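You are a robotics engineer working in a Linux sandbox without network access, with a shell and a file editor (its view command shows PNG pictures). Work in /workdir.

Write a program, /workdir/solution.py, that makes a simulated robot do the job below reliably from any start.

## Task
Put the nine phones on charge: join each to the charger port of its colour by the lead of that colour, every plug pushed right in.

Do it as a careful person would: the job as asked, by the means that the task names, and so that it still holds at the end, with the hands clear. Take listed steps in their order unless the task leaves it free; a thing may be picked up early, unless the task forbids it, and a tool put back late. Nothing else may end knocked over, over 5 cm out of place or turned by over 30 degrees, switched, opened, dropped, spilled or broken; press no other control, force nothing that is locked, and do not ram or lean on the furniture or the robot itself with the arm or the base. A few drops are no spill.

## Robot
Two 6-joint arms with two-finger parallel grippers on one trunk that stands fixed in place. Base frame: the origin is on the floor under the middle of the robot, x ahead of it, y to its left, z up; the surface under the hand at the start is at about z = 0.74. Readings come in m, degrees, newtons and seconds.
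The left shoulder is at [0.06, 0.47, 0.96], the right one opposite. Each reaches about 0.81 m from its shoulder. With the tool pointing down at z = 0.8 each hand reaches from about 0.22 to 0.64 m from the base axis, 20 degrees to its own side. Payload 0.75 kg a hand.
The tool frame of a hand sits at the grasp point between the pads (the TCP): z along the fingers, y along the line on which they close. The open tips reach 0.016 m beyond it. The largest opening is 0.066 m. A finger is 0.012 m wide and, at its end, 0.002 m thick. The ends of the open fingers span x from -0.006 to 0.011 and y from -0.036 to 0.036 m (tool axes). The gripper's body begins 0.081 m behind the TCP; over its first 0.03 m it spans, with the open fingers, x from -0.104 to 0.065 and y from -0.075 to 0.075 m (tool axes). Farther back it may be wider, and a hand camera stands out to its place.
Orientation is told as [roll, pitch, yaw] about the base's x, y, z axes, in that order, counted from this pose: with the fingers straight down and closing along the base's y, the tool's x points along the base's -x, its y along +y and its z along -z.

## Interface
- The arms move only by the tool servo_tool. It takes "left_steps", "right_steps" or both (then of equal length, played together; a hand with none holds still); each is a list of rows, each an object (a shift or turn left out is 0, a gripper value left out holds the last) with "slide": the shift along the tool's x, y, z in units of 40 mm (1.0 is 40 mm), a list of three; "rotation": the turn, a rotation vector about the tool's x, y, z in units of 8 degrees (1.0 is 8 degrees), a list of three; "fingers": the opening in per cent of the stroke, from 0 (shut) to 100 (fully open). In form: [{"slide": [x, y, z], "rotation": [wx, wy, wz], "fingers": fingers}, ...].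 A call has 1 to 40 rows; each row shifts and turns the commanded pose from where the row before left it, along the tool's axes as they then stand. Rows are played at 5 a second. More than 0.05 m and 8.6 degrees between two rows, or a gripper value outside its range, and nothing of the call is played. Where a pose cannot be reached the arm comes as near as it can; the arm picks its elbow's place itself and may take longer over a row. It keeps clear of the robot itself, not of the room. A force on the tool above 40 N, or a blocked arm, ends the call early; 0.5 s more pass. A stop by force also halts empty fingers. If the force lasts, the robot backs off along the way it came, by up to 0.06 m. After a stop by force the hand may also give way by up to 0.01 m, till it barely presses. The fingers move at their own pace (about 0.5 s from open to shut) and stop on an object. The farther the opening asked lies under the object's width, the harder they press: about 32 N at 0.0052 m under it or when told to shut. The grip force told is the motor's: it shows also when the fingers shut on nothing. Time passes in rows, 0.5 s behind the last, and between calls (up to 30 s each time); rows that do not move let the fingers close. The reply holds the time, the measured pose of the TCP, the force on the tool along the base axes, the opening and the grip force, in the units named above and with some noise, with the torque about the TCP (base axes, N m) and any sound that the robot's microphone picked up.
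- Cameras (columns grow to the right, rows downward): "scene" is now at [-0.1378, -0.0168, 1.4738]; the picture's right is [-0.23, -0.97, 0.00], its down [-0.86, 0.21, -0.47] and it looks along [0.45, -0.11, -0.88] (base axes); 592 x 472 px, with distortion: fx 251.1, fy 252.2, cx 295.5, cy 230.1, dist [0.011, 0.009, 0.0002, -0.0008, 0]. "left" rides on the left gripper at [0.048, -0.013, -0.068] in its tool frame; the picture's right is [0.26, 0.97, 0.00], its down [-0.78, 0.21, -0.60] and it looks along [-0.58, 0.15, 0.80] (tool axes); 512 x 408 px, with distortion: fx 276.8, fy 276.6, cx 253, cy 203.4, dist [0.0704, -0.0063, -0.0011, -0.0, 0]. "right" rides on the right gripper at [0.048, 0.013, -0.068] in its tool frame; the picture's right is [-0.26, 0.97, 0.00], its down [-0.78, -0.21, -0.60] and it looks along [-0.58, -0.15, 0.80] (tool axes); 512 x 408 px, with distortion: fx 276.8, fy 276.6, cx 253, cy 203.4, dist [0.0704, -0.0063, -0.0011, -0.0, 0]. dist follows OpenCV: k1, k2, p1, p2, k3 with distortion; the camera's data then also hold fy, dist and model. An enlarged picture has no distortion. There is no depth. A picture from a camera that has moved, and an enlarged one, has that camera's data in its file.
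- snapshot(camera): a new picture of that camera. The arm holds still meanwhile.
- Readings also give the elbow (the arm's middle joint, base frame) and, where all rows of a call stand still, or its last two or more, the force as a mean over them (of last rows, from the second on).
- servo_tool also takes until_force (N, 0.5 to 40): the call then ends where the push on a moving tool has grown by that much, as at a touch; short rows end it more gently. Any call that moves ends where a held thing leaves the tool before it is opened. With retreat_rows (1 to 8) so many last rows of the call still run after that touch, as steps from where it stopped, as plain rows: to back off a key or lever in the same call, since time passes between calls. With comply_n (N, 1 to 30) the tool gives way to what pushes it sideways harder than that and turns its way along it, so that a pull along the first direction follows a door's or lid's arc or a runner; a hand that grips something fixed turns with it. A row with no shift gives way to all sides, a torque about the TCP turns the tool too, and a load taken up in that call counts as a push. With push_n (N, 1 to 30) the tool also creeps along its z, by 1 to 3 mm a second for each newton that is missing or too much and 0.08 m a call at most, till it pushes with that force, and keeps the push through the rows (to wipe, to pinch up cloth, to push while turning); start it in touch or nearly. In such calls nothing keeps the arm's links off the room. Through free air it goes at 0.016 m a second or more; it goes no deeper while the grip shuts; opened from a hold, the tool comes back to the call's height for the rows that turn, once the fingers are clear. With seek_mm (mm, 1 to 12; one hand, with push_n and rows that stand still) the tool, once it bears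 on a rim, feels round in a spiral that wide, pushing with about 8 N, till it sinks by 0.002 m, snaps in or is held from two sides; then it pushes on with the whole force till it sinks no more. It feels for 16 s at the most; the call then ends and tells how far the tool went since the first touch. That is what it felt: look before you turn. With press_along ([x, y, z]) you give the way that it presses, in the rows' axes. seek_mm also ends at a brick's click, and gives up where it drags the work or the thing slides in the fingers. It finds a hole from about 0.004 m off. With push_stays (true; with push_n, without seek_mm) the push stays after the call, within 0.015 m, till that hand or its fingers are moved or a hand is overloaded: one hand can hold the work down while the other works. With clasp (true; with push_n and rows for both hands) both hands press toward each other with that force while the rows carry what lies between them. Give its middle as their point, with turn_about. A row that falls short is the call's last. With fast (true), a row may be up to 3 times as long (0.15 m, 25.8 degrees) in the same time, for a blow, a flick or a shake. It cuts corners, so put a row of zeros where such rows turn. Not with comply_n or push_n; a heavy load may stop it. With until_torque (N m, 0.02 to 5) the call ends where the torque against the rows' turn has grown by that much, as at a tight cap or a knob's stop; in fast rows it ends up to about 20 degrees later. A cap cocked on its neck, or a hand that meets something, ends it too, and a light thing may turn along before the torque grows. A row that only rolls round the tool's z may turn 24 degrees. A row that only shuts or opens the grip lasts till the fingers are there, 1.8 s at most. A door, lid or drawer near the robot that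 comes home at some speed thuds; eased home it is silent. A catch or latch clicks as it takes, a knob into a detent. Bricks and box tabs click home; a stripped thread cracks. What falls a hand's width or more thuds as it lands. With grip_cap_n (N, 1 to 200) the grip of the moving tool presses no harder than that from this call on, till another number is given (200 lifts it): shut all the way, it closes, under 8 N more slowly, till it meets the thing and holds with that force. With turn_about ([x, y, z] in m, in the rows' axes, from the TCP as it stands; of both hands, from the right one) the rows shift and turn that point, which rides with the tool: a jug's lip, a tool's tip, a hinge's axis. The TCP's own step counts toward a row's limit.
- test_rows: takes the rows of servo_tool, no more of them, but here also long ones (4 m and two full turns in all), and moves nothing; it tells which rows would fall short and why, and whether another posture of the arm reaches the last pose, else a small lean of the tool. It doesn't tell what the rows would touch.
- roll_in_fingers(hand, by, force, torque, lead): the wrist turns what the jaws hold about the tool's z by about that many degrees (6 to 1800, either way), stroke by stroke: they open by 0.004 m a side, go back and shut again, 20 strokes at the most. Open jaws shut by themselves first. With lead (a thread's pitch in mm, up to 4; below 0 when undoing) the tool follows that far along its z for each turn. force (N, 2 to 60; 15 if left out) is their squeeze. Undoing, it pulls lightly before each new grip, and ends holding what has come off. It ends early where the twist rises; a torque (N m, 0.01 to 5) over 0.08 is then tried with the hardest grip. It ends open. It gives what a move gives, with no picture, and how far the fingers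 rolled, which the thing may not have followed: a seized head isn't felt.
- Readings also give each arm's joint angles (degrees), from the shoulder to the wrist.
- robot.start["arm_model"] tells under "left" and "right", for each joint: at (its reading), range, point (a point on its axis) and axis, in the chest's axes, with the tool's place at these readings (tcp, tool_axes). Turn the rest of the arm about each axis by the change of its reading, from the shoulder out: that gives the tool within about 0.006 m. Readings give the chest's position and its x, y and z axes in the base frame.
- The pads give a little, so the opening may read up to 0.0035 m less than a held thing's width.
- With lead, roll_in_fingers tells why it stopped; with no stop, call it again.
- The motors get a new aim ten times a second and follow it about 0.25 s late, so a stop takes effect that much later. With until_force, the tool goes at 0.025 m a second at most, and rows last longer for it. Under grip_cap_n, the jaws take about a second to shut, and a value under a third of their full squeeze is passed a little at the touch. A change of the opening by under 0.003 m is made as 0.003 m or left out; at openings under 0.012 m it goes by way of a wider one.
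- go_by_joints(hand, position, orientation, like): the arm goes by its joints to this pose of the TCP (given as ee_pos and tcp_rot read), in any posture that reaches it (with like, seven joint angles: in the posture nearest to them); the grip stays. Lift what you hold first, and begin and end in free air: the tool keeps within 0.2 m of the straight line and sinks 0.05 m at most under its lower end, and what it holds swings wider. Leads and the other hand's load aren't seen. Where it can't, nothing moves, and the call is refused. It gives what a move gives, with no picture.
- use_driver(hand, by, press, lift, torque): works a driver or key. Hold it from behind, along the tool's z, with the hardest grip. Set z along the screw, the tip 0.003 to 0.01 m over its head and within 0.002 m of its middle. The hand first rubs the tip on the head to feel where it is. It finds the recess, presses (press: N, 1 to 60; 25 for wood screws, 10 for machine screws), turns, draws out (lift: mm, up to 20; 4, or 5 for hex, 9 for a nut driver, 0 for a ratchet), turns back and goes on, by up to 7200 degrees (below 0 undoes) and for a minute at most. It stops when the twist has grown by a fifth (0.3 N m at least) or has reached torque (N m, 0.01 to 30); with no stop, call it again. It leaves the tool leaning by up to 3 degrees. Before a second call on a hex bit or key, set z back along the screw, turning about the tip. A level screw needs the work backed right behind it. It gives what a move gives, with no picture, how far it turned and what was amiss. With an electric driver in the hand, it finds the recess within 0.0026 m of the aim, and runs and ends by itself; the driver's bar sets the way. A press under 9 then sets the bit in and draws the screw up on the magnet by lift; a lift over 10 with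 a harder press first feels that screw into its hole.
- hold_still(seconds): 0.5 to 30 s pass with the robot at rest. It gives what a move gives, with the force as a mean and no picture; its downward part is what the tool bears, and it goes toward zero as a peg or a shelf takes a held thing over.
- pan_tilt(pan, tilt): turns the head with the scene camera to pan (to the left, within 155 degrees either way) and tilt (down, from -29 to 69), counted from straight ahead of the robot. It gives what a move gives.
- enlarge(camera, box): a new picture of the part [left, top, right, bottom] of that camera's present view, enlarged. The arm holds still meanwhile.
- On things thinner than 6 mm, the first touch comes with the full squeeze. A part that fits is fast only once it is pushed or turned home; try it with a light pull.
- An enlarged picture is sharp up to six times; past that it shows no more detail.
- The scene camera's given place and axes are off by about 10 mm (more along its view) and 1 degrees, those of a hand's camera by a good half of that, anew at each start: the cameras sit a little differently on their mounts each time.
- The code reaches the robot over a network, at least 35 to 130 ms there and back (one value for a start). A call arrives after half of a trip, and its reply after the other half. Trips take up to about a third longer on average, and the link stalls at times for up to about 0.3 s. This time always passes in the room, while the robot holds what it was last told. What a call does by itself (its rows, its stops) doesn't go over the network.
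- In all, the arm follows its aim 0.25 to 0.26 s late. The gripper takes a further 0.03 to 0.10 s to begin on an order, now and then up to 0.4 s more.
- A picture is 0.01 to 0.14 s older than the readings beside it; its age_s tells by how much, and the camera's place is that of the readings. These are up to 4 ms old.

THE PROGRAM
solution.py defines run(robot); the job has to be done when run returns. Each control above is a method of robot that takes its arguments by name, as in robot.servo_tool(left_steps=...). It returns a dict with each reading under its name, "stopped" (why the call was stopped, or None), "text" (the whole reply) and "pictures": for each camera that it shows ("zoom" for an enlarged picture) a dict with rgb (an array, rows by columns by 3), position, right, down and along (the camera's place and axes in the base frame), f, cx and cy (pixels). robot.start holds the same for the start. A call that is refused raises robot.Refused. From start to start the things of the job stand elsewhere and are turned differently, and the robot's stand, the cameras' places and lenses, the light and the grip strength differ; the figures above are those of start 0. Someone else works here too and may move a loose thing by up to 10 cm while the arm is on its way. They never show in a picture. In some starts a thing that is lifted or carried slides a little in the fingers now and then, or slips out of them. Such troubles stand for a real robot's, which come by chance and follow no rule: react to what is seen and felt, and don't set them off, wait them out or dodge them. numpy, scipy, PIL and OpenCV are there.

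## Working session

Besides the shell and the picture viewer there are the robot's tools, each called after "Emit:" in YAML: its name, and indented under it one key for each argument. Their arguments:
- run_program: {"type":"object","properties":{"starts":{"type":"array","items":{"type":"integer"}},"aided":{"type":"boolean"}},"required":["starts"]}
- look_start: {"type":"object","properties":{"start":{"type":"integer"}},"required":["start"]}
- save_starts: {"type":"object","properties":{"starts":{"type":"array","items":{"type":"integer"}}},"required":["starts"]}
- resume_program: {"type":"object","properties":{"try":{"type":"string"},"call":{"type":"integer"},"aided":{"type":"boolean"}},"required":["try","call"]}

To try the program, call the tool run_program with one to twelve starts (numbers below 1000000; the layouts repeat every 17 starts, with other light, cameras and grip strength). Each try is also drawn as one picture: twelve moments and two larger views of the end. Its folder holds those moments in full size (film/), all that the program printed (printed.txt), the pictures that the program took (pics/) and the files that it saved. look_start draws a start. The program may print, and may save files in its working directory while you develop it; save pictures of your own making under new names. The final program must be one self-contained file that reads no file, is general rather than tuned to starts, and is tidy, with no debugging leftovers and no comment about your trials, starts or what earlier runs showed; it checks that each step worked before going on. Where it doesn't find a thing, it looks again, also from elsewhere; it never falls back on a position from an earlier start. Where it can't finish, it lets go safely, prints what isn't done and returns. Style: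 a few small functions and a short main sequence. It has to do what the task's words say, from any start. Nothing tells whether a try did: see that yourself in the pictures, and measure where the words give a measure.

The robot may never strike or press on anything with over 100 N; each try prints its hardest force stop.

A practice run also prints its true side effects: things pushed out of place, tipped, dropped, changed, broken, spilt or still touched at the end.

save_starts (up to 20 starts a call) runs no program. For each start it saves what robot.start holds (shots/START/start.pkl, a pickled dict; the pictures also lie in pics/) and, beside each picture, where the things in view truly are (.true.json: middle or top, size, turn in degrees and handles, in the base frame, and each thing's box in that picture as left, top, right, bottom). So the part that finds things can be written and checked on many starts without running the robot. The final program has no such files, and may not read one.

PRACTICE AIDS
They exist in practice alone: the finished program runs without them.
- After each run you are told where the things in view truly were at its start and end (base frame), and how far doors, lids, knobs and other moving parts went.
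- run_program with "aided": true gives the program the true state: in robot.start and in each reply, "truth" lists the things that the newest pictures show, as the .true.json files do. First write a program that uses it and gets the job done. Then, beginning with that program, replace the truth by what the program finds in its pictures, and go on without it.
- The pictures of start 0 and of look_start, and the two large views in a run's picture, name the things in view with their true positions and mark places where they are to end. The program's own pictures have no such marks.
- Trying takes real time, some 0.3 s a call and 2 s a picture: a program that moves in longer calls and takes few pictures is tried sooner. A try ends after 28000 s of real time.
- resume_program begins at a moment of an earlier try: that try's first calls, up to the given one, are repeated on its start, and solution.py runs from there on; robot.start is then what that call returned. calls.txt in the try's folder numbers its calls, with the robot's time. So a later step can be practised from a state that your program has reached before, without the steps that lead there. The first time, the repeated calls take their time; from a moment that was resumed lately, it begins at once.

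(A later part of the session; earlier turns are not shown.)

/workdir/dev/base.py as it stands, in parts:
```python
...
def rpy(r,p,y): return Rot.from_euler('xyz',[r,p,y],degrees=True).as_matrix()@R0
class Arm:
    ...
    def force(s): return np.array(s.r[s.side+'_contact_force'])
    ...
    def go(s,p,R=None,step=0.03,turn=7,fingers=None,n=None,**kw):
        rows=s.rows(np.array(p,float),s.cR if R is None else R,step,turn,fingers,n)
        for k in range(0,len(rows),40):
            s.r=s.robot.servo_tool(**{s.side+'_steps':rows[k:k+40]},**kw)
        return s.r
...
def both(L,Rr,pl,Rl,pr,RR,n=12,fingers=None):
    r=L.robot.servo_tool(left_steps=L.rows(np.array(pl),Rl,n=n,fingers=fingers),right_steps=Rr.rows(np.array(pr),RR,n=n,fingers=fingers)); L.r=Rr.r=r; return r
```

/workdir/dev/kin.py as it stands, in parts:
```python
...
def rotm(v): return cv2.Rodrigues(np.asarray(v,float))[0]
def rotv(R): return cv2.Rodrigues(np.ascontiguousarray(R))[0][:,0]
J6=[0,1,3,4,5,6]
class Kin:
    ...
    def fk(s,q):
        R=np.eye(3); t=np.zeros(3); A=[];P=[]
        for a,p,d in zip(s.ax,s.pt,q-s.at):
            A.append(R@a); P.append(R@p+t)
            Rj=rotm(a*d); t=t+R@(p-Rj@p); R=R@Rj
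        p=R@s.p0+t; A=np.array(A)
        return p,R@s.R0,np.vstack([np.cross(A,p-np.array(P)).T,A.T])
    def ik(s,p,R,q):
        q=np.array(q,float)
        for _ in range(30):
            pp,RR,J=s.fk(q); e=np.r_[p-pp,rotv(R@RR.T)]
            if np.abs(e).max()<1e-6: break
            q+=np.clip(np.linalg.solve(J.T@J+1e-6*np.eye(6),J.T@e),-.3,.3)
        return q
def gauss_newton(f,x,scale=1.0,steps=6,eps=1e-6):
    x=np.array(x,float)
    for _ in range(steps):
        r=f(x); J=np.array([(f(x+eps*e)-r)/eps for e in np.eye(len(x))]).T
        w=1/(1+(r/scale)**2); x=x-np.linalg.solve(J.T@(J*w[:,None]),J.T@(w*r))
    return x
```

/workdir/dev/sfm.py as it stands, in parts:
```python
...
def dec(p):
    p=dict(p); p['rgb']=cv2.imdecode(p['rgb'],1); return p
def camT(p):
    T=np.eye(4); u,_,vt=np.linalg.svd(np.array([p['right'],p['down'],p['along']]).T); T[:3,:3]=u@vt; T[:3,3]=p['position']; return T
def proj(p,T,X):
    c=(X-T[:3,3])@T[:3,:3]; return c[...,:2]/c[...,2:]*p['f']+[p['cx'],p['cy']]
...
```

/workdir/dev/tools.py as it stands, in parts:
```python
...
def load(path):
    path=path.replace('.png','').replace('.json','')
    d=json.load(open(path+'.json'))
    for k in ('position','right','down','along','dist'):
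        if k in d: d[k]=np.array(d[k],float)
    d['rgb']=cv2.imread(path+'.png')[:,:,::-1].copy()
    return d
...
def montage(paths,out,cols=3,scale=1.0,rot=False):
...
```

```bash
cd /workdir; d=$(ls -d runs/008*); cat $d/log.txt; python3 -c "
import sys; sys.path.insert(0,'dev')
from tools import *
import glob
f=sorted(glob.glob('$d/pics/*.png'))[-7:]
montage(f[:6],'tmp/a.png',3,rot=True,scale=0.8)
"
```

```text
test every row is in reach [([0.447, 0.096, 0.769], -92.0, 91)]
gbj time: 19.0 | left_ee_pos: [0.4376, 0.1065, 0.7645] | left_tcp_rot: [0.5, -29.7, -0.2] | left_contact_force: [0.4, -0.6, 2.0] | left_moment: [0.04, 0.05, 0.01] | left_width: 0.0149 | left_gripper_force: 32.2 [([0.448, 0.101, 0.752], -92.0, 90)]
touch time: 20.8 | left_ee_pos: [0.4404, 0.1116, 0.7606] | left_tcp_rot: [1.1, -29.2, -0.4] | left_contact_force: [0.0, 1.3, 1.5] | left_moment: [0.0, -0.05, -0.07] | left_width: 0.0149 | left_gripper_force: 32.3 | stopped in row 5 (left hand): the force on the tool changed by as much as was asked; the commanded pose now lies on the row's line, as far along as the tool got [([0.451, 0.106, 0.748], -92.0, 90)]
seek time: 39.1 | left_ee_pos: [0.4518, 0.1085, 0.7634] | left_tcp_rot: [2.2, -26.2, -2.0] | left_contact_force: [-23.1, 10.3, 4.9] | left_mean force: [-14.57, 1.15, -0.6] | left_moment: [-0.01, 0.39, 0.25] | left_width: 0.0149 | left_gripper_force: 31.7 | the left tool went since the first touch: [0.0015, 0.002, 0.0025] [([0.461, 0.104, 0.751], -90.0, 86)]
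hold time: 40.9 | left_ee_pos: [0.4516, 0.108, 0.7634] | left_tcp_rot: [2.2, -26.3, -2.2] | left_contact_force: [-22.9, 10.7, 4.9] | left_mean force: [-22.43, 10.06, 4.97] | left_moment: [0.12, 0.38, 0.29] | left_width: 0.0149 | left_gripper_force: 31.9 [([0.461, 0.104, 0.751], -90.0, 86)]
open time: 42.3 | left_ee_pos: [0.4709, 0.1125, 0.7697] | left_tcp_rot: [0.9, -28.2, -1.1] | left_contact_force: [-7.8, 1.2, 1.2] | left_mean force: [-9.07, 2.64, 1.82] | left_moment: [-0.11, 0.14, 0.12] | left_width: 0.03 | left_gripper_force: 0.8 [([0.459, 0.104, 0.744], -106.0, 90)]
up time: 43.5 | left_ee_pos: [0.466, 0.1203, 0.8175] | left_tcp_rot: [0.9, -29.1, -0.2] | left_contact_force: [6.3, -6.7, -3.8] | left_moment: [-0.07, -0.03, 0.0] | left_width: 0.0297 | left_gripper_force: 0.1 [([0.459, 0.104, 0.744], -106.0, 90)]
```

View /workdir/tmp/a.png

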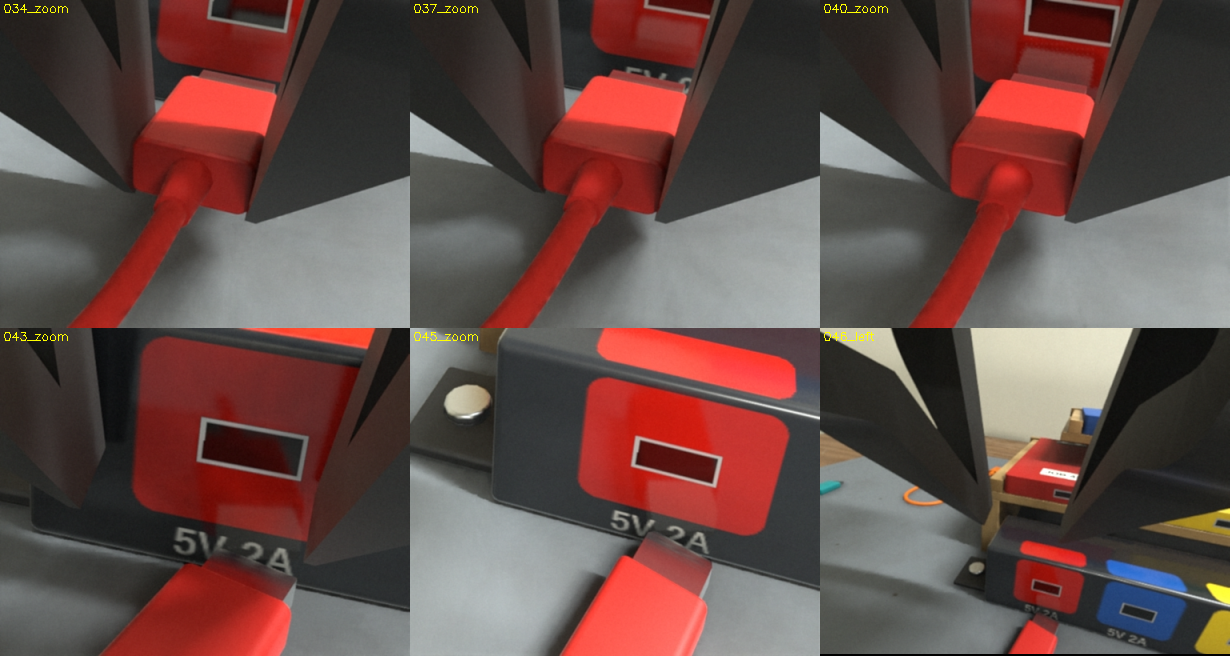

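```bash
cd /workdir
cat > dev/e6.py <<'EOF'
def run(robot):
    L=Arm(robot,'left'); Rr=Arm(robot,'right'); log=[]
    K=Kin(robot.start['arm_model']['left'],np.array([0,0,0.96]))
    both(L,Rr,[0.32,0.47,1.08],rpy(0,-30,0),[0.32,-0.47,1.08],rpy(0,-30,0),n=14)
    def rec(A,tag,boxes=([160,110,380,290],)):
        pics=[robot.enlarge(camera=A.side,box=b)['pictures']['zoom'] for b in boxes]
        for p in pics: p['rgb']=cv2.imencode('.png',p['rgb'])[1]
        log.append(dict(tag=tag,side=A.side,cp=A.cp.copy(),cR=A.cR.copy(),r={k:v for k,v in A.r.items() if k not in('pictures','text')},pics=pics))
    def play(qs,**kw):
        rows=[]
        for q in qs:
            p,R,_=K.fk(q); rows+=L.rows(p,R,n=1)
        L.r=robot.servo_tool(left_steps=rows,**kw)
    L.go([0.42,0.06,0.80],rpy(0,-30,0))
    q=K.ik(L.cp,L.cR,np.radians(L.r['left_joint angles'])[J6])
    band=np.radians([.34,.8,.55,.45,.33,.55])
    rng=np.random.default_rng(0)
    base=L.cp.copy()
    moves=[base+rng.uniform(-1,1,3)*0.004 for _ in range(5)]
    for name,amps,hold in (('plain',[0]*6,1),('d1',np.linspace(1.5,0.7,10),1),('d2',np.linspace(2.5,0.8,10),1),('d3',np.linspace(4,1,10),1),('s1',np.linspace(1.6,0.7,8),2),('s2',np.linspace(2.4,0.7,8),2)):
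        for p in moves:
            qd=K.ik(p,rpy(0,-30,0),q)
            play([qd]+[qd+a*band*(-1)**k for k,a in enumerate(amps) for _ in range(hold)]+[qd]); rec(L,name)
        L.r=robot.hold_still(seconds=2); rec(L,name+'hold')
    # stiffness: press the shut fingers on the charger's face
    L.go([0.44,0.08,0.775],rpy(0,-30,0),fingers=0); rec(L,'push',())
    for k in range(14):
        L.go(L.cp+[0.004,0,0]); L.r=robot.hold_still(seconds=0.5); rec(L,'push',([0,0,300,240],))
        if L.force[0]<-22: break
    L.go([0.42,0.08,0.80])
    pickle.dump(dict(log=log,model=robot.start['arm_model']),open('log.pkl','wb'))
EOF
cat dev/base.py dev/kin.py dev/e6.py > solution.py
```

```text
(no output)
```

Emit:
run_program:
  starts: [34]

```text
start 34: the program crashed; ended at 40 s after 27 calls; force stops 0; side effects: none; picture: runs/009_start34/film.png
truly, at the start (base frame, m): red charging lead middle [0.26, 0.075, 0.742]; red large plug middle [0.326, 0.123, 0.744], turned -69.0 degrees; red small plug middle [0.34, 0.083, 0.743], turned -69.0 degrees; blue charging lead middle [0.572, -0.361, 0.742]; blue large plug middle [0.65, -0.335, 0.744], turned -86.0 degrees; blue small plug middle [0.651, -0.377, 0.743], turned -86.0 degrees; yellow charging lead middle [0.312, 0.298, 0.742]; yellow large plug middle [0.392, 0.316, 0.744], turned -93.0 degrees; yellow small plug middle [0.388, 0.274, 0.743], turned -92.0 degrees; green charging lead middle [0.425, -0.475, 0.742]; green large plug middle [0.497, -0.435, 0.744], turned -76.0 degrees; green small plug middle [0.505, -0.476, 0.743], turned -76.0 degrees; pink charging lead middle [0.272, -0.255, 0.742]; pink large plug middle [0.347, -0.224, 0.744], turned -82.0 degrees; pink small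 plug middle [0.351, -0.266, 0.743], turned -82.0 degrees; orange charging lead middle [0.615, 0.234, 0.742]
truly, at the end (base frame, m): red charging lead middle [0.26, 0.075, 0.742]; red large plug middle [0.326, 0.123, 0.744], turned -69.0 degrees; red small plug middle [0.34, 0.083, 0.743], turned -69.0 degrees; blue charging lead middle [0.572, -0.361, 0.742]; blue large plug middle [0.65, -0.335, 0.744], turned -86.0 degrees; blue small plug middle [0.651, -0.377, 0.743], turned -86.0 degrees; yellow charging lead middle [0.312, 0.298, 0.742]; yellow large plug middle [0.392, 0.316, 0.744], turned -93.0 degrees; yellow small plug middle [0.388, 0.274, 0.743], turned -92.0 degrees; green charging lead middle [0.425, -0.475, 0.742]; green large plug middle [0.497, -0.435, 0.744], turned -76.0 degrees; green small plug middle [0.505, -0.476, 0.743], turned -76.0 degrees; pink charging lead middle [0.272, -0.255, 0.742]; pink large plug middle [0.347, -0.224, 0.744], turned -82.0 degrees; pink small plug middle [0.351, -0.266, 0.743], turned -82.0 degrees; orange charging lead middle [0.615, 0.234, 0.742]
Traceback (most recent call last):
  File "solution.py", line 95, in run
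    play([qd]+[qd+a*band*(-1)**k for k,a in enumerate(amps) for _ in range(hold)]+[qd]); rec(L,name)
    ~~~~^^^^^^^^^^^^^^^^^^^^^^^^^^^^^^^^^^^^^^^^^^^^^^^^^^^^^^^^^^^^^^^^^^^^^^^^^^^^^^^
  File "solution.py", line 85, in play
    L.r=robot.servo_tool(left_steps=rows,**kw)
        ~~~~~~~~~~~~~~~~^^^^^^^^^^^^^^^^^^^^^^
Refused: row 3 steps farther than a row can; nothing moved
```

```bash
cd /workdir/dev; cat > track0.py <<'EOF'
from sfm import *
from scipy.ndimage import map_coordinates
OFF=[(0,0),(.041,.034),(.0815,.0715)]
def centre(k,t): o=OFF[0 if t==0 else 1+k%2]; return np.array([o[0],(4-k)*.043,o[1]])
def pose(v): T=np.eye(4); T[:3,:3]=rotm(v[3:]); T[:3,3]=v[:3]; return T
def findport(p,T,k,t,rng):
    h=np.array([(6.95,3.18),(5.09,2.15)][t]); res=.2; n=int((rng+9)/res); a=np.arange(-n,n+1)*res/1000
    X=centre(k,t)+a[None,:,None]*[0,1,0]+a[:,None,None]*[0,0,1]; uv=proj(p,T,X).astype('f4')
    im=cv2.remap(p['rgb'],uv[...,0],uv[...,1],cv2.INTER_LINEAR).astype('f4').min(2)
    w,v=(h/res).round().astype(int); H=cv2.blur(im,(2*w-3,3)); V=cv2.blur(im,(3,2*v-3)); I=cv2.blur(im,(2*w-7,2*v-7))
    s=np.min([np.roll(H,v,0),np.roll(H,-v,0),np.roll(V,w,1),np.roll(V,-w,1)],0)-I
    m=int(9/res); s=s[m:-m,m:-m]; j=np.unravel_index(s.argmax(),s.shape)
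    return s[j],X[j[0]+m,j[1]+m]
def track(p,T,rng=12):
    obs=[]
    for k in range(9):
        for t in (0,1):
            uv=proj(p,T,centre(k,t))
            if 10<uv[0]<500 and 10<uv[1]<400:
                s,X=findport(p,T,k,t,rng)
                if s>25: obs.append((k,t,X))
    mn=p['rgb'].astype('f4').min(2); E=[]
    for k,t,c in obs:
        h=np.array([(6.6,2.82),(4.73,1.8)][t])/1000
        for ax,sg in ((1,1),(1,-1),(2,1),(2,-1)):
          for o in (-.4,.4):
            n=np.eye(3)[ax]*sg; a=np.eye(3)[3-ax]*h[2-ax]; ts=np.linspace(-.0007,.0007,29)
            uv=proj(p,T,c+n*h[ax-1]+ts[:,None,None]*n+(o+np.linspace(-.35,.35,9))[None,:,None]*a)
            g=np.gradient(map_coordinates(mn,[uv[...,1],uv[...,0]],order=1).mean(1)); g=np.maximum(g-g.max()/2,0); d=g@ts/g.sum()
            m=c+n*(h[ax-1]+d)+o*a; a0,a1=proj(p,T,np.array([m,m+a*.1])); nn=(a1-a0)[::-1]*[1,-1]
            E.append((centre(k,t)+n*h[ax-1]+o*a,a0,nn/np.linalg.norm(nn)))
    X,m,n=map(np.array,zip(*E))
    f=lambda d: np.r_[((proj(p,T@pose(d),X)-m)*n).sum(1),d/[.05,.05,.05,.2,.2,.2]]
    d=gauss_newton(f,np.zeros(6),100,3); d=gauss_newton(f,d,1,4)
    return T@pose(d),len(obs),np.median(np.abs(f(d)))
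if __name__=='__main__':
    np.set_printoptions(precision=2,suppress=True,linewidth=200)
    d=pickle.load(open('/workdir/runs/009_start34/log.pkl','rb')); K=Kin(d['model']['left'],np.array([0,0,.96]))
    S=np.eye(4); S[:3,3]=[0.478,-0.071,0.76]; W0=None; A=[];B=[];A2=[];B2=[]
    for e in d['log']:
        r=e['r']; q=np.radians(r['left_joint angles'])[J6]; pr=np.array(r['left_ee_pos'])
        qm=K.ik(pr,rpy(*r['left_tcp_rot']),q); qc=K.ik(e['cp'],e['cR'],q); J=K.fk(qm)[2]
        A.append(-np.linalg.pinv(J[:3].T)*(qc-qm)); B.append(r['left_contact_force']); A2.append(-np.linalg.inv(J.T)*(qc-qm)); B2.append(np.r_[r['left_contact_force'],r['left_moment']])
        if e['tag']=='push': print('push',(pr-e['cp'])*1000,np.degrees(qc-qm),r['left_contact_force'],r['left_moment']); continue
        p=dec(e['pics'][0]); Tr=camT(p); T,n,err=track(p,np.linalg.inv(S)@Tr)
        S=Tr@np.linalg.inv(T); tip=(T@np.linalg.inv(Tr)@np.r_[pr,1])[:3]
        print(e['tag'],'err',(pr-e['cp'])*1000,'q',np.degrees(qc-qm),'read-true',(pr-tip-[.478,-.071,.76])*1000,np.degrees(rotv(S[:3,:3])),n,round(err,2))
    for a,b in ((A,B),(A2,B2)):
        a=np.vstack(a); b=np.concatenate(b); k=np.linalg.lstsq(a,b,rcond=None)[0]; print(k,np.std(a@k-b))
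EOF
python3 track0.py
```

```text
Traceback (most recent call last):
  File "/workdir/dev/track0.py", line 38, in <module>
    d=pickle.load(open('/workdir/runs/009_start34/log.pkl','rb')); K=Kin(d['model']['left'],np.array([0,0,.96]))
                  ~~~~^^^^^^^^^^^^^^^^^^^^^^^^^^^^^^^^^^^^^^^^^^
FileNotFoundError: [Errno 2] No such file or directory: '/workdir/runs/009_start34/log.pkl'
```

```bash
cd /workdir; tail -8 runs/009_start34/calls.txt; sed -i "s/('d3',np.linspace(4,1,10),1),//; s/('s2',np.linspace(2.4,0.7,8),2)/('s2',np.linspace(2.0,0.7,8),2)/; s/np.linspace(2.5,0.8,10)/np.linspace(2.0,0.8,10)/" dev/e6.py; cat dev/base.py dev/kin.py dev/e6.py > solution.py; sed -i 's/009_start34/010_start34/' dev/track0.py
```

```text
19 30.9 s servo_tool
20 31.0 s enlarge
21 34.0 s servo_tool
22 34.1 s enlarge
23 37.1 s servo_tool
24 37.2 s enlarge
25 39.9 s hold_still
26 39.9 s enlarge
```

Emit:
run_program:
  starts: [34]

```text
start 34: the program crashed; ended at 40 s after 27 calls; force stops 0; side effects: none; picture: runs/010_start34/film.png
truly, at the start (base frame, m): red charging lead middle [0.26, 0.075, 0.742]; red large plug middle [0.326, 0.123, 0.744], turned -69.0 degrees; red small plug middle [0.34, 0.083, 0.743], turned -69.0 degrees; blue charging lead middle [0.572, -0.361, 0.742]; blue large plug middle [0.65, -0.335, 0.744], turned -86.0 degrees; blue small plug middle [0.651, -0.377, 0.743], turned -86.0 degrees; yellow charging lead middle [0.312, 0.298, 0.742]; yellow large plug middle [0.392, 0.316, 0.744], turned -93.0 degrees; yellow small plug middle [0.388, 0.274, 0.743], turned -92.0 degrees; green charging lead middle [0.425, -0.475, 0.742]; green large plug middle [0.497, -0.435, 0.744], turned -76.0 degrees; green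 small plug middle [0.505, -0.476, 0.743], turned -76.0 degrees; pink charging lead middle [0.272, -0.255, 0.742]; pink large plug middle [0.347, -0.224, 0.744], turned -82.0 degrees; pink small plug middle [0.351, -0.266, 0.743], turned -82.0 degrees; orange charging lead middle [0.615, 0.234, 0.742]
truly, at the end (base frame, m): red charging lead middle [0.26, 0.075, 0.742]; red large plug middle [0.326, 0.123, 0.744], turned -69.0 degrees; red small plug middle [0.34, 0.083, 0.743], turned -69.0 degrees; blue charging lead middle [0.572, -0.361, 0.742]; blue large plug middle [0.65, -0.335, 0.744], turned -86.0 degrees; blue small plug middle [0.651, -0.377, 0.743], turned -86.0 degrees; yellow charging lead middle [0.312, 0.298, 0.742]; yellow large plug middle [0.392, 0.316, 0.744], turned -93.0 degrees; yellow small plug middle [0.388, 0.274, 0.743], turned -92.0 degrees; green charging lead middle [0.425, -0.475, 0.742]; green large plug middle [0.497, -0.435, 0.744], turned -76.0 degrees; green small plug middle [0.505, -0.476, 0.743], turned -76.0 degrees; pink charging lead middle [0.272, -0.255, 0.742]; pink large plug middle [0.347, -0.224, 0.744], turned -82.0 degrees; pink small plug middle [0.351, -0.266, 0.743], turned -82.0 degrees; orange charging lead middle [0.615, 0.234, 0.742]
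Traceback (most recent call last):
  File "solution.py", line 95, in run
    play([qd]+[qd+a*band*(-1)**k for k,a in enumerate(amps) for _ in range(hold)]+[qd]); rec(L,name)
    ~~~~^^^^^^^^^^^^^^^^^^^^^^^^^^^^^^^^^^^^^^^^^^^^^^^^^^^^^^^^^^^^^^^^^^^^^^^^^^^^^^^
  File "solution.py", line 85, in play
    L.r=robot.servo_tool(left_steps=rows,**kw)
        ~~~~~~~~~~~~~~~~^^^^^^^^^^^^^^^^^^^^^^
Refused: row 3 steps farther than a row can; nothing moved
```

```bash
cd /workdir/dev; python3 track0.py | sed 's/  */ /g'
```

```text
Traceback (most recent call last):
  File "/workdir/dev/track0.py", line 38, in <module>
    d=pickle.load(open('/workdir/runs/010_start34/log.pkl','rb')); K=Kin(d['model']['left'],np.array([0,0,.96]))
                  ~~~~^^^^^^^^^^^^^^^^^^^^^^^^^^^^^^^^^^^^^^^^^^
FileNotFoundError: [Errno 2] No such file or directory: '/workdir/runs/010_start34/log.pkl'
```

```bash
cd /workdir; python3 - <<'EOF'
s=open('dev/e6.py').read()
s=s.replace("band=np.radians([.34,.8,.55,.45,.33,.55])","band=np.radians([.34,.7,-.55,.45,-.33,.55]); print(np.linalg.norm(K.fk(q)[2][:3]@band))")
s=s.replace("def run(robot):\n","def run(robot):\n    log=[]\n    try: main(robot,log)\n    finally: pickle.dump(dict(log=log,model=robot.start['arm_model']),open('log.pkl','wb'))\ndef main(robot,log):\n").replace("Arm(robot,'right'); log=[]","Arm(robot,'right')")
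s=s.replace("('d2',np.linspace(2.0,0.8,10),1)","('d2',np.linspace(2.5,0.8,10),1)")
open('dev/e6.py','w').write(s)
EOF
cat dev/base.py dev/kin.py dev/e6.py > solution.py; sed -i 's/010_start34/011_start34/' dev/track0.py
```

```text
(no output)
```

Emit:
run_program:
  starts: [34]

```text
start 34: the program ran to its end; ended at 135 s after 103 calls; force stops 0; side effects: none; picture: runs/011_start34/film.png
truly, at the start (base frame, m): red charging lead middle [0.26, 0.075, 0.742]; red large plug middle [0.326, 0.123, 0.744], turned -69.0 degrees; red small plug middle [0.34, 0.083, 0.743], turned -69.0 degrees; blue charging lead middle [0.572, -0.361, 0.742]; blue large plug middle [0.65, -0.335, 0.744], turned -86.0 degrees; blue small plug middle [0.651, -0.377, 0.743], turned -86.0 degrees; yellow charging lead middle [0.312, 0.298, 0.742]; yellow large plug middle [0.392, 0.316, 0.744], turned -93.0 degrees; yellow small plug middle [0.388, 0.274, 0.743], turned -92.0 degrees; green charging lead middle [0.425, -0.475, 0.742]; green large plug middle [0.497, -0.435, 0.744], turned -76.0 degrees; green small plug middle [0.505, -0.476, 0.743], turned -76.0 degrees; pink charging lead middle [0.272, -0.255, 0.742]; pink large plug middle [0.347, -0.224, 0.744], turned -82.0 degrees; pink small plug middle [0.351, -0.266, 0.743], turned -82.0 degrees; orange charging lead middle [0.615, 0.234, 0.742]
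truly, at the end (base frame, m): red charging lead middle [0.26, 0.075, 0.742]; red large plug middle [0.326, 0.123, 0.744], turned -69.0 degrees; red small plug middle [0.34, 0.083, 0.743], turned -69.0 degrees; blue charging lead middle [0.572, -0.361, 0.742]; blue large plug middle [0.65, -0.335, 0.744], turned -86.0 degrees; blue small plug middle [0.651, -0.377, 0.743], turned -86.0 degrees; yellow charging lead middle [0.312, 0.298, 0.742]; yellow large plug middle [0.392, 0.316, 0.744], turned -93.0 degrees; yellow small plug middle [0.388, 0.274, 0.743], turned -92.0 degrees; green charging lead middle [0.425, -0.475, 0.742]; green large plug middle [0.497, -0.435, 0.744], turned -76.0 degrees; green small plug middle [0.505, -0.476, 0.743], turned -76.0 degrees; pink charging lead middle [0.272, -0.255, 0.742]; pink large plug middle [0.347, -0.224, 0.744], turned -82.0 degrees; pink small plug middle [0.351, -0.266, 0.743], turned -82.0 degrees; orange charging lead middle [0.615, 0.234, 0.742]
0.006695647905930734
```

```bash
cd /workdir/dev; python3 track0.py | sed 's/  */ /g'
```

```text
plain err [2.2 3.54 4.27] q [ 0.43 0.67 -0.3 -0.38 -0.3 0.46] read-true [10. 7.11 -4.66] [-0.32 -0.99 0.42] 2 0.11
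plain err [ 1.87 2.99 -6.6 ] q [ 0.36 -0.89 0.42 -0.31 -0.25 0.6 ] read-true [ 9.87 6.62 -3.43] [-0.03 -0.11 0.59] 3 0.22
plain err [-1.45 1.76 -1.45] q [-0.05 -0.06 -0.11 -0.23 -0.43 0.22] read-true [10.02 6.75 -3.21] [-0.02 -0.13 0.59] 3 0.21
plain err [-1.08 -0.93 3.18] q [-0.14 0.33 0.14 -0.43 -0.45 0.39] read-true [ 9.94 6.62 -3.1 ] [-0.04 -0.14 0.56] 3 0.23
plain err [2.14 2.33 3.66] q [ 0.32 0.47 -0.08 -0.24 -0.3 0.18] read-true [ 9.86 6.71 -3.33] [-0.03 -0.11 0.54] 4 0.25
plainhold err [2.14 1.93 3.76] q [ 0.3 0.42 0.03 -0.27 -0.36 0.21] read-true [ 9.81 6.79 -3.33] [-0.04 -0.1 0.52] 4 0.25
d1 err [ 0.7 1.04 -0.43] q [ 0.11 -0.22 0.47 -0.5 -0.67 0.73] read-true [ 9.96 6.68 -3.26] [-0.03 -0.1 0.58] 3 0.2
d1 err [ 0.27 0.89 -5.6 ] q [ 0.07 -0.72 0.18 0.11 0.08 0.18] read-true [10.27 6.85 -3.3 ] [-0.02 -0.12 0.6 ] 3 0.22
d1 err [-0.15 0.36 0.25] q [ 0. -0.06 0.26 -0.35 -0.48 0.69] read-true [ 9.86 6.64 -3.33] [-0.02 -0.1 0.56] 3 0.23
d1 err [-0.48 -0.53 -0.92] q [-0.07 -0.24 0.34 -0.31 -0.34 0.21] read-true [10.2 6.69 -3.25] [-0.01 -0.15 0.6 ] 3 0.17
d1 err [ 0.64 0.83 -0.74] q [ 0.12 -0.16 0.22 -0.28 -0.27 0.42] read-true [ 9.69 6.64 -3.16] [-0.06 -0.06 0.54] 4 0.23
d1hold err [ 0.84 0.53 -0.54] q [ 0.12 -0.19 0.34 -0.33 -0.34 0.49] read-true [ 9.7 6.58 -3.22] [-0.06 -0.1 0.53] 4 0.21
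d2 err [ 0.4 1.04 -3.53] q [ 0.15 -0.41 0.12 -0.22 0.07 0.51] read-true [ 9.91 6.72 -3.11] [-0.04 -0.12 0.58] 3 0.18
d2 err [ 2.27 1.59 -3.4 ] q [ 0.35 -0.47 0.21 -0.12 0.15 0.45] read-true [ 9.97 6.7 -3.38] [ 0. -0.16 0.59] 3 0.25
d2 err [ 1.75 1.36 -3.65] q [ 0.28 -0.49 0.2 -0.09 0.14 0.35] read-true [ 9.77 6.68 -3.38] [-0.04 -0.19 0.58] 3 0.18
d2 err [ 0.12 0.97 -3.42] q [ 0.16 -0.37 0.1 -0.39 0.1 0.4 ] read-true [10.11 6.53 -3.45] [-0.02 -0.18 0.6 ] 3 0.17
d2 err [ 1.24 0.43 -4.54] q [ 0.15 -0.69 0.41 -0.07 0.03 0.15] read-true [ 9.81 6.7 -3.37] [-0.1 -0.21 0.47] 4 0.2
d2hold err [ 1.34 0.43 -4.44] q [ 0.16 -0.69 0.42 -0.08 0.02 0.18] read-true [ 9.78 6.66 -3.48] [-0.08 -0.19 0.53] 3 0.19
s1 err [ 1.2 1.54 -2.63] q [ 0.24 -0.36 0.22 -0.3 -0.11 0.72] read-true [10.11 6.89 -3.2 ] [-0.04 -0.15 0.56] 3 0.19
s1 err [ 1.47 1.79 -2.9 ] q [ 0.24 -0.39 0.17 -0.1 -0.08 0.79] read-true [ 9.95 6.61 -3.05] [-0.02 -0.12 0.59] 3 0.26
s1 err [ 2.75 0.76 -1.45] q [ 0.25 -0.44 0.53 -0.03 -0.25 0.28] read-true [ 9.83 6.69 -3.15] [-0.05 -0.18 0.54] 3 0.22
s1 err [ 0.92 1.57 -4.12] q [ 0.21 -0.58 0.35 -0.36 -0.21 0.44] read-true [10.13 6.67 -3.21] [-0. -0.19 0.61] 3 0.17
s1 err [-0.76 2.03 -5.64] q [ 0.11 -0.52 -0.08 -0.27 0.07 0.39] read-true [ 9.84 6.79 -3.3 ] [-0.08 -0.1 0.49] 3 0.2
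s1hold err [-0.56 1.73 -5.24] q [ 0.14 -0.48 -0.06 -0.33 0.13 0.47] read-true [ 9.92 6.54 -3.24] [-0.02 -0.06 0.59] 4 0.22
s2 err [ 3. 1.54 -1.73] q [ 0.28 -0.48 0.56 0.02 -0.42 0.44] read-true [ 9.84 6.85 -3.06] [ 0.01 -0.13 0.61] 3 0.18
s2 err [ 1.77 2.49 -5. ] q [ 0.31 -0.59 0.06 0.09 0.14 0.15] read-true [ 9.94 6.64 -3.31] [-0. -0.16 0.6 ] 3 0.22
s2 err [ 0.95 1.46 -4.45] q [ 0.12 -0.66 0.35 0. -0.27 0.24] read-true [10.11 6.62 -3.4 ] [-0.08 -0.15 0.56] 3 0.19
s2 err [ 3.02 1.87 -2.32] q [ 0.31 -0.44 0.28 0.28 -0.06 0.08] read-true [10.14 6.71 -3.04] [-0.01 -0.15 0.62] 3 0.17
s2 err [ 1.14 0.43 -3.24] q [ 0.1 -0.55 0.39 0.01 -0.13 0.36] read-true [ 9.68 6.7 -3.05] [-0.06 -0.15 0.51] 4 0.2
s2hold err [ 1.14 0.23 -3.14] q [ 0.09 -0.57 0.45 -0.01 -0.17 0.38] read-true [ 9.79 6.58 -3.18] [-0.06 -0.21 0.55] 3 0.21
push [ 2.6 -4.5 6.8] [-0.04 0.25 1.02 -0.59 -0.51 0.33] [0.6, 0.2, 2.7] [-0.02, 0.02, 0.11]
push [-0.4 -1.7 1.7] [-0.14 0.06 0.3 -0.27 -0.3 0.31] [-5.5, 6.3, 3.1] [0.0, -0.01, 0.06]
push [-0.7 -3. 1.9] [-0.25 -0.03 0.53 -0.37 -0.41 0.27] [-5.8, 7.0, 2.7] [-0.06, -0.03, 0.04]
push [-0.6 -1.8 2.1] [-0.16 0.13 0.24 -0.29 -0.27 0.23] [-5.4, 6.5, 1.6] [-0.01, -0.01, 0.06]
push [-0.4 -1.7 2.5] [-0.12 0.19 0.21 -0.32 -0.22 0.21] [-5.3, 6.6, 2.1] [-0.07, -0.03, 0.02]
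push [-0.2 -1.9 2.1] [-0.1 0.07 0.4 -0.51 -0.34 0.49] [-5.5, 7.0, 2.7] [-0.07, -0.04, -0.01]
push [ 0.7 -1.9 1.8] [-0.02 -0.06 0.59 -0.57 -0.35 0.63] [-5.7, 7.0, 2.1] [-0.05, -0.03, 0.03]
push [ 0.5 -2.4 1.9] [-0.07 -0.09 0.69 -0.59 -0.43 0.62] [-5.6, 7.3, 3.5] [-0.03, -0.04, 0.02]
push [-1.4 -2.2 1.9] [-0.22 0.09 0.35 -0.59 -0.45 0.52] [-7.8, 7.3, 3.5] [-0.08, -0.02, -0.01]
push [-5.3 -3.5 0.9] [-0.58 0.09 0.27 -1. -0.81 0.56] [-13.0, 10.8, 5.9] [-0.05, -0.02, 0.0]
push [-9.3 -5. -0.1] [-1. 0.15 -0.01 -1.03 -0.94 0.39] [-15.6, 12.7, 7.3] [-0.08, -0.02, -0.01]
push [-13.2 -6.2 -1. ] [-1.35 0.21 -0.18 -1.41 -1.22 0.51] [-18.0, 14.4, 8.0] [-0.09, -0.03, 0.0]
push [-17.1 -7.5 -1.5] [-1.71 0.33 -0.45 -1.62 -1.42 0.56] [-21.4, 16.2, 9.6] [-0.11, 0.02, 0.02]
push [-20.9 -8.7 -2.3] [-2.08 0.39 -0.63 -1.79 -1.74 0.57] [-25.7, 18.0, 10.7] [-0.1, 0.0, 0.02]
[ 18.26 110.05 85.58 474.42 316.33 -142477.21] 2.1272692128217385
[ 132.5 157.7 -6.02 -35.44 -115.58 -31.46] 3.0947769916138412
```

```bash
cd /workdir; ls; ls dev runs; cat dev/base.py dev/kin.py
```

```text
dev
pics
runs
shots
solution.py
start0
tmp
dev:
base.py
e1.py
e2.py
e3.py
e4.py
e5.py
e6.py
kin.py
ortho.py
sfm.py
sfm2.py
tools.py
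track0.py

runs:
002_start0
003_start0
004_start0
005_start0
005_start1
005_start2
005_start3
005_start4
005_start5
005_start6
005_start7
005_start8
006_start10
006_start11
006_start12
006_start13
006_start14
006_start15
006_start16
006_start9
007_start0
007_start17
008_start0
009_start34
010_start34
011_start34
import numpy as np, pickle, time
from scipy.spatial.transform import Rotation as Rot
np.set_printoptions(precision=4,suppress=True,linewidth=160)
R0=np.diag([-1.,1.,-1.])
def rpy(r,p,y): return Rot.from_euler('xyz',[r,p,y],degrees=True).as_matrix()@R0
class Arm:
    def __init__(s,robot,side):
        s.robot,s.side=robot,side; s.r=robot.start
        s.cp,s.cR=s.pos.copy(),s.R.copy()
    @property
    def pos(s): return np.array(s.r[s.side+'_ee_pos'])
    @property
    def R(s): return rpy(*s.r[s.side+'_tcp_rot'])
    @property
    def force(s): return np.array(s.r[s.side+'_contact_force'])
    def rows(s,p,R,step=0.03,turn=7,fingers=None,n=None):
        rv=Rot.from_matrix(s.cR.T@R).as_rotvec()
        n=n or max(1,int(np.ceil(max(np.linalg.norm(p-s.cp)/step,np.degrees(np.linalg.norm(rv))/turn))))
        rows=[];d=(np.array(p)-s.cp)/n; Rk=s.cR
        for k in range(n):
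            row={'slide':(Rk.T@d/0.04).tolist(),'rotation':(np.degrees(rv)/n/8).tolist()}
            if fingers is not None: row['fingers']=fingers
            rows.append(row); Rk=Rk@Rot.from_rotvec(rv/n).as_matrix()
        s.cp,s.cR=np.array(p,float),R
        return rows
    def go(s,p,R=None,step=0.03,turn=7,fingers=None,n=None,**kw):
        rows=s.rows(np.array(p,float),s.cR if R is None else R,step,turn,fingers,n)
        for k in range(0,len(rows),40):
            s.r=s.robot.servo_tool(**{s.side+'_steps':rows[k:k+40]},**kw)
        return s.r
    def show(s,tag=''):
        e=np.degrees(Rot.from_matrix(s.R@s.cR.T).as_rotvec())
        print(tag,s.side,'t',s.r['time'],'pos',s.pos,'err mm',np.round((s.pos-s.cp)*1000,1),'rot err',np.round(e,1),'F',s.force,'w',s.r[s.side+'_width'],s.r[s.side+'_gripper_force'],'q',s.r[s.side+'_joint angles'],s.r['stopped'])
import cv2
def project(p,X):
    X=np.array(X,float).reshape(-1,3)-p['position']
    c=X@np.array([p['right'],p['down'],p['along']]).T
    if 'dist' in p:
        K=np.array([[p['f'],0,p['cx']],[0,p['fy'],p['cy']],[0,0,1]])
        return cv2.projectPoints(c,np.zeros(3),np.zeros(3),K,np.array(p['dist'],float))[0][:,0]
    return c[:,:2]/c[:,2:]*p['f']+[p['cx'],p['cy']]
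def both(L,Rr,pl,Rl,pr,RR,n=12,fingers=None):
    r=L.robot.servo_tool(left_steps=L.rows(np.array(pl),Rl,n=n,fingers=fingers),right_steps=Rr.rows(np.array(pr),RR,n=n,fingers=fingers)); L.r=Rr.r=r; return r
import numpy as np, cv2
def rotm(v): return cv2.Rodrigues(np.asarray(v,float))[0]
def rotv(R): return cv2.Rodrigues(np.ascontiguousarray(R))[0][:,0]
J6=[0,1,3,4,5,6]
class Kin:
    def __init__(s,m,chest):
        s.at=np.radians(m['at'])[J6]; s.pt=np.array(m['point'])[J6]+chest; s.ax=np.array(m['axis'])[J6]; s.ax/=np.linalg.norm(s.ax,axis=1)[:,None]
        s.p0=np.array(m['tcp'])+chest; u,_,vt=np.linalg.svd(np.array(m['tool_axes']).T); s.R0=u@vt
        s.lim=np.radians(m['range'])[J6]
    def fk(s,q):
        R=np.eye(3); t=np.zeros(3); A=[];P=[]
        for a,p,d in zip(s.ax,s.pt,q-s.at):
            A.append(R@a); P.append(R@p+t)
            Rj=rotm(a*d); t=t+R@(p-Rj@p); R=R@Rj
        p=R@s.p0+t; A=np.array(A)
        return p,R@s.R0,np.vstack([np.cross(A,p-np.array(P)).T,A.T])
    def ik(s,p,R,q):
        q=np.array(q,float)
        for _ in range(30):
            pp,RR,J=s.fk(q); e=np.r_[p-pp,rotv(R@RR.T)]
            if np.abs(e).max()<1e-6: break
            q+=np.clip(np.linalg.solve(J.T@J+1e-6*np.eye(6),J.T@e),-.3,.3)
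        return q
def gauss_newton(f,x,scale=1.0,steps=6,eps=1e-6):
    x=np.array(x,float)
    for _ in range(steps):
        r=f(x); J=np.array([(f(x+eps*e)-r)/eps for e in np.eye(len(x))]).T
        w=1/(1+(r/scale)**2); x=x-np.linalg.solve(J.T@(J*w[:,None]),J.T@(w*r))
    return x
```

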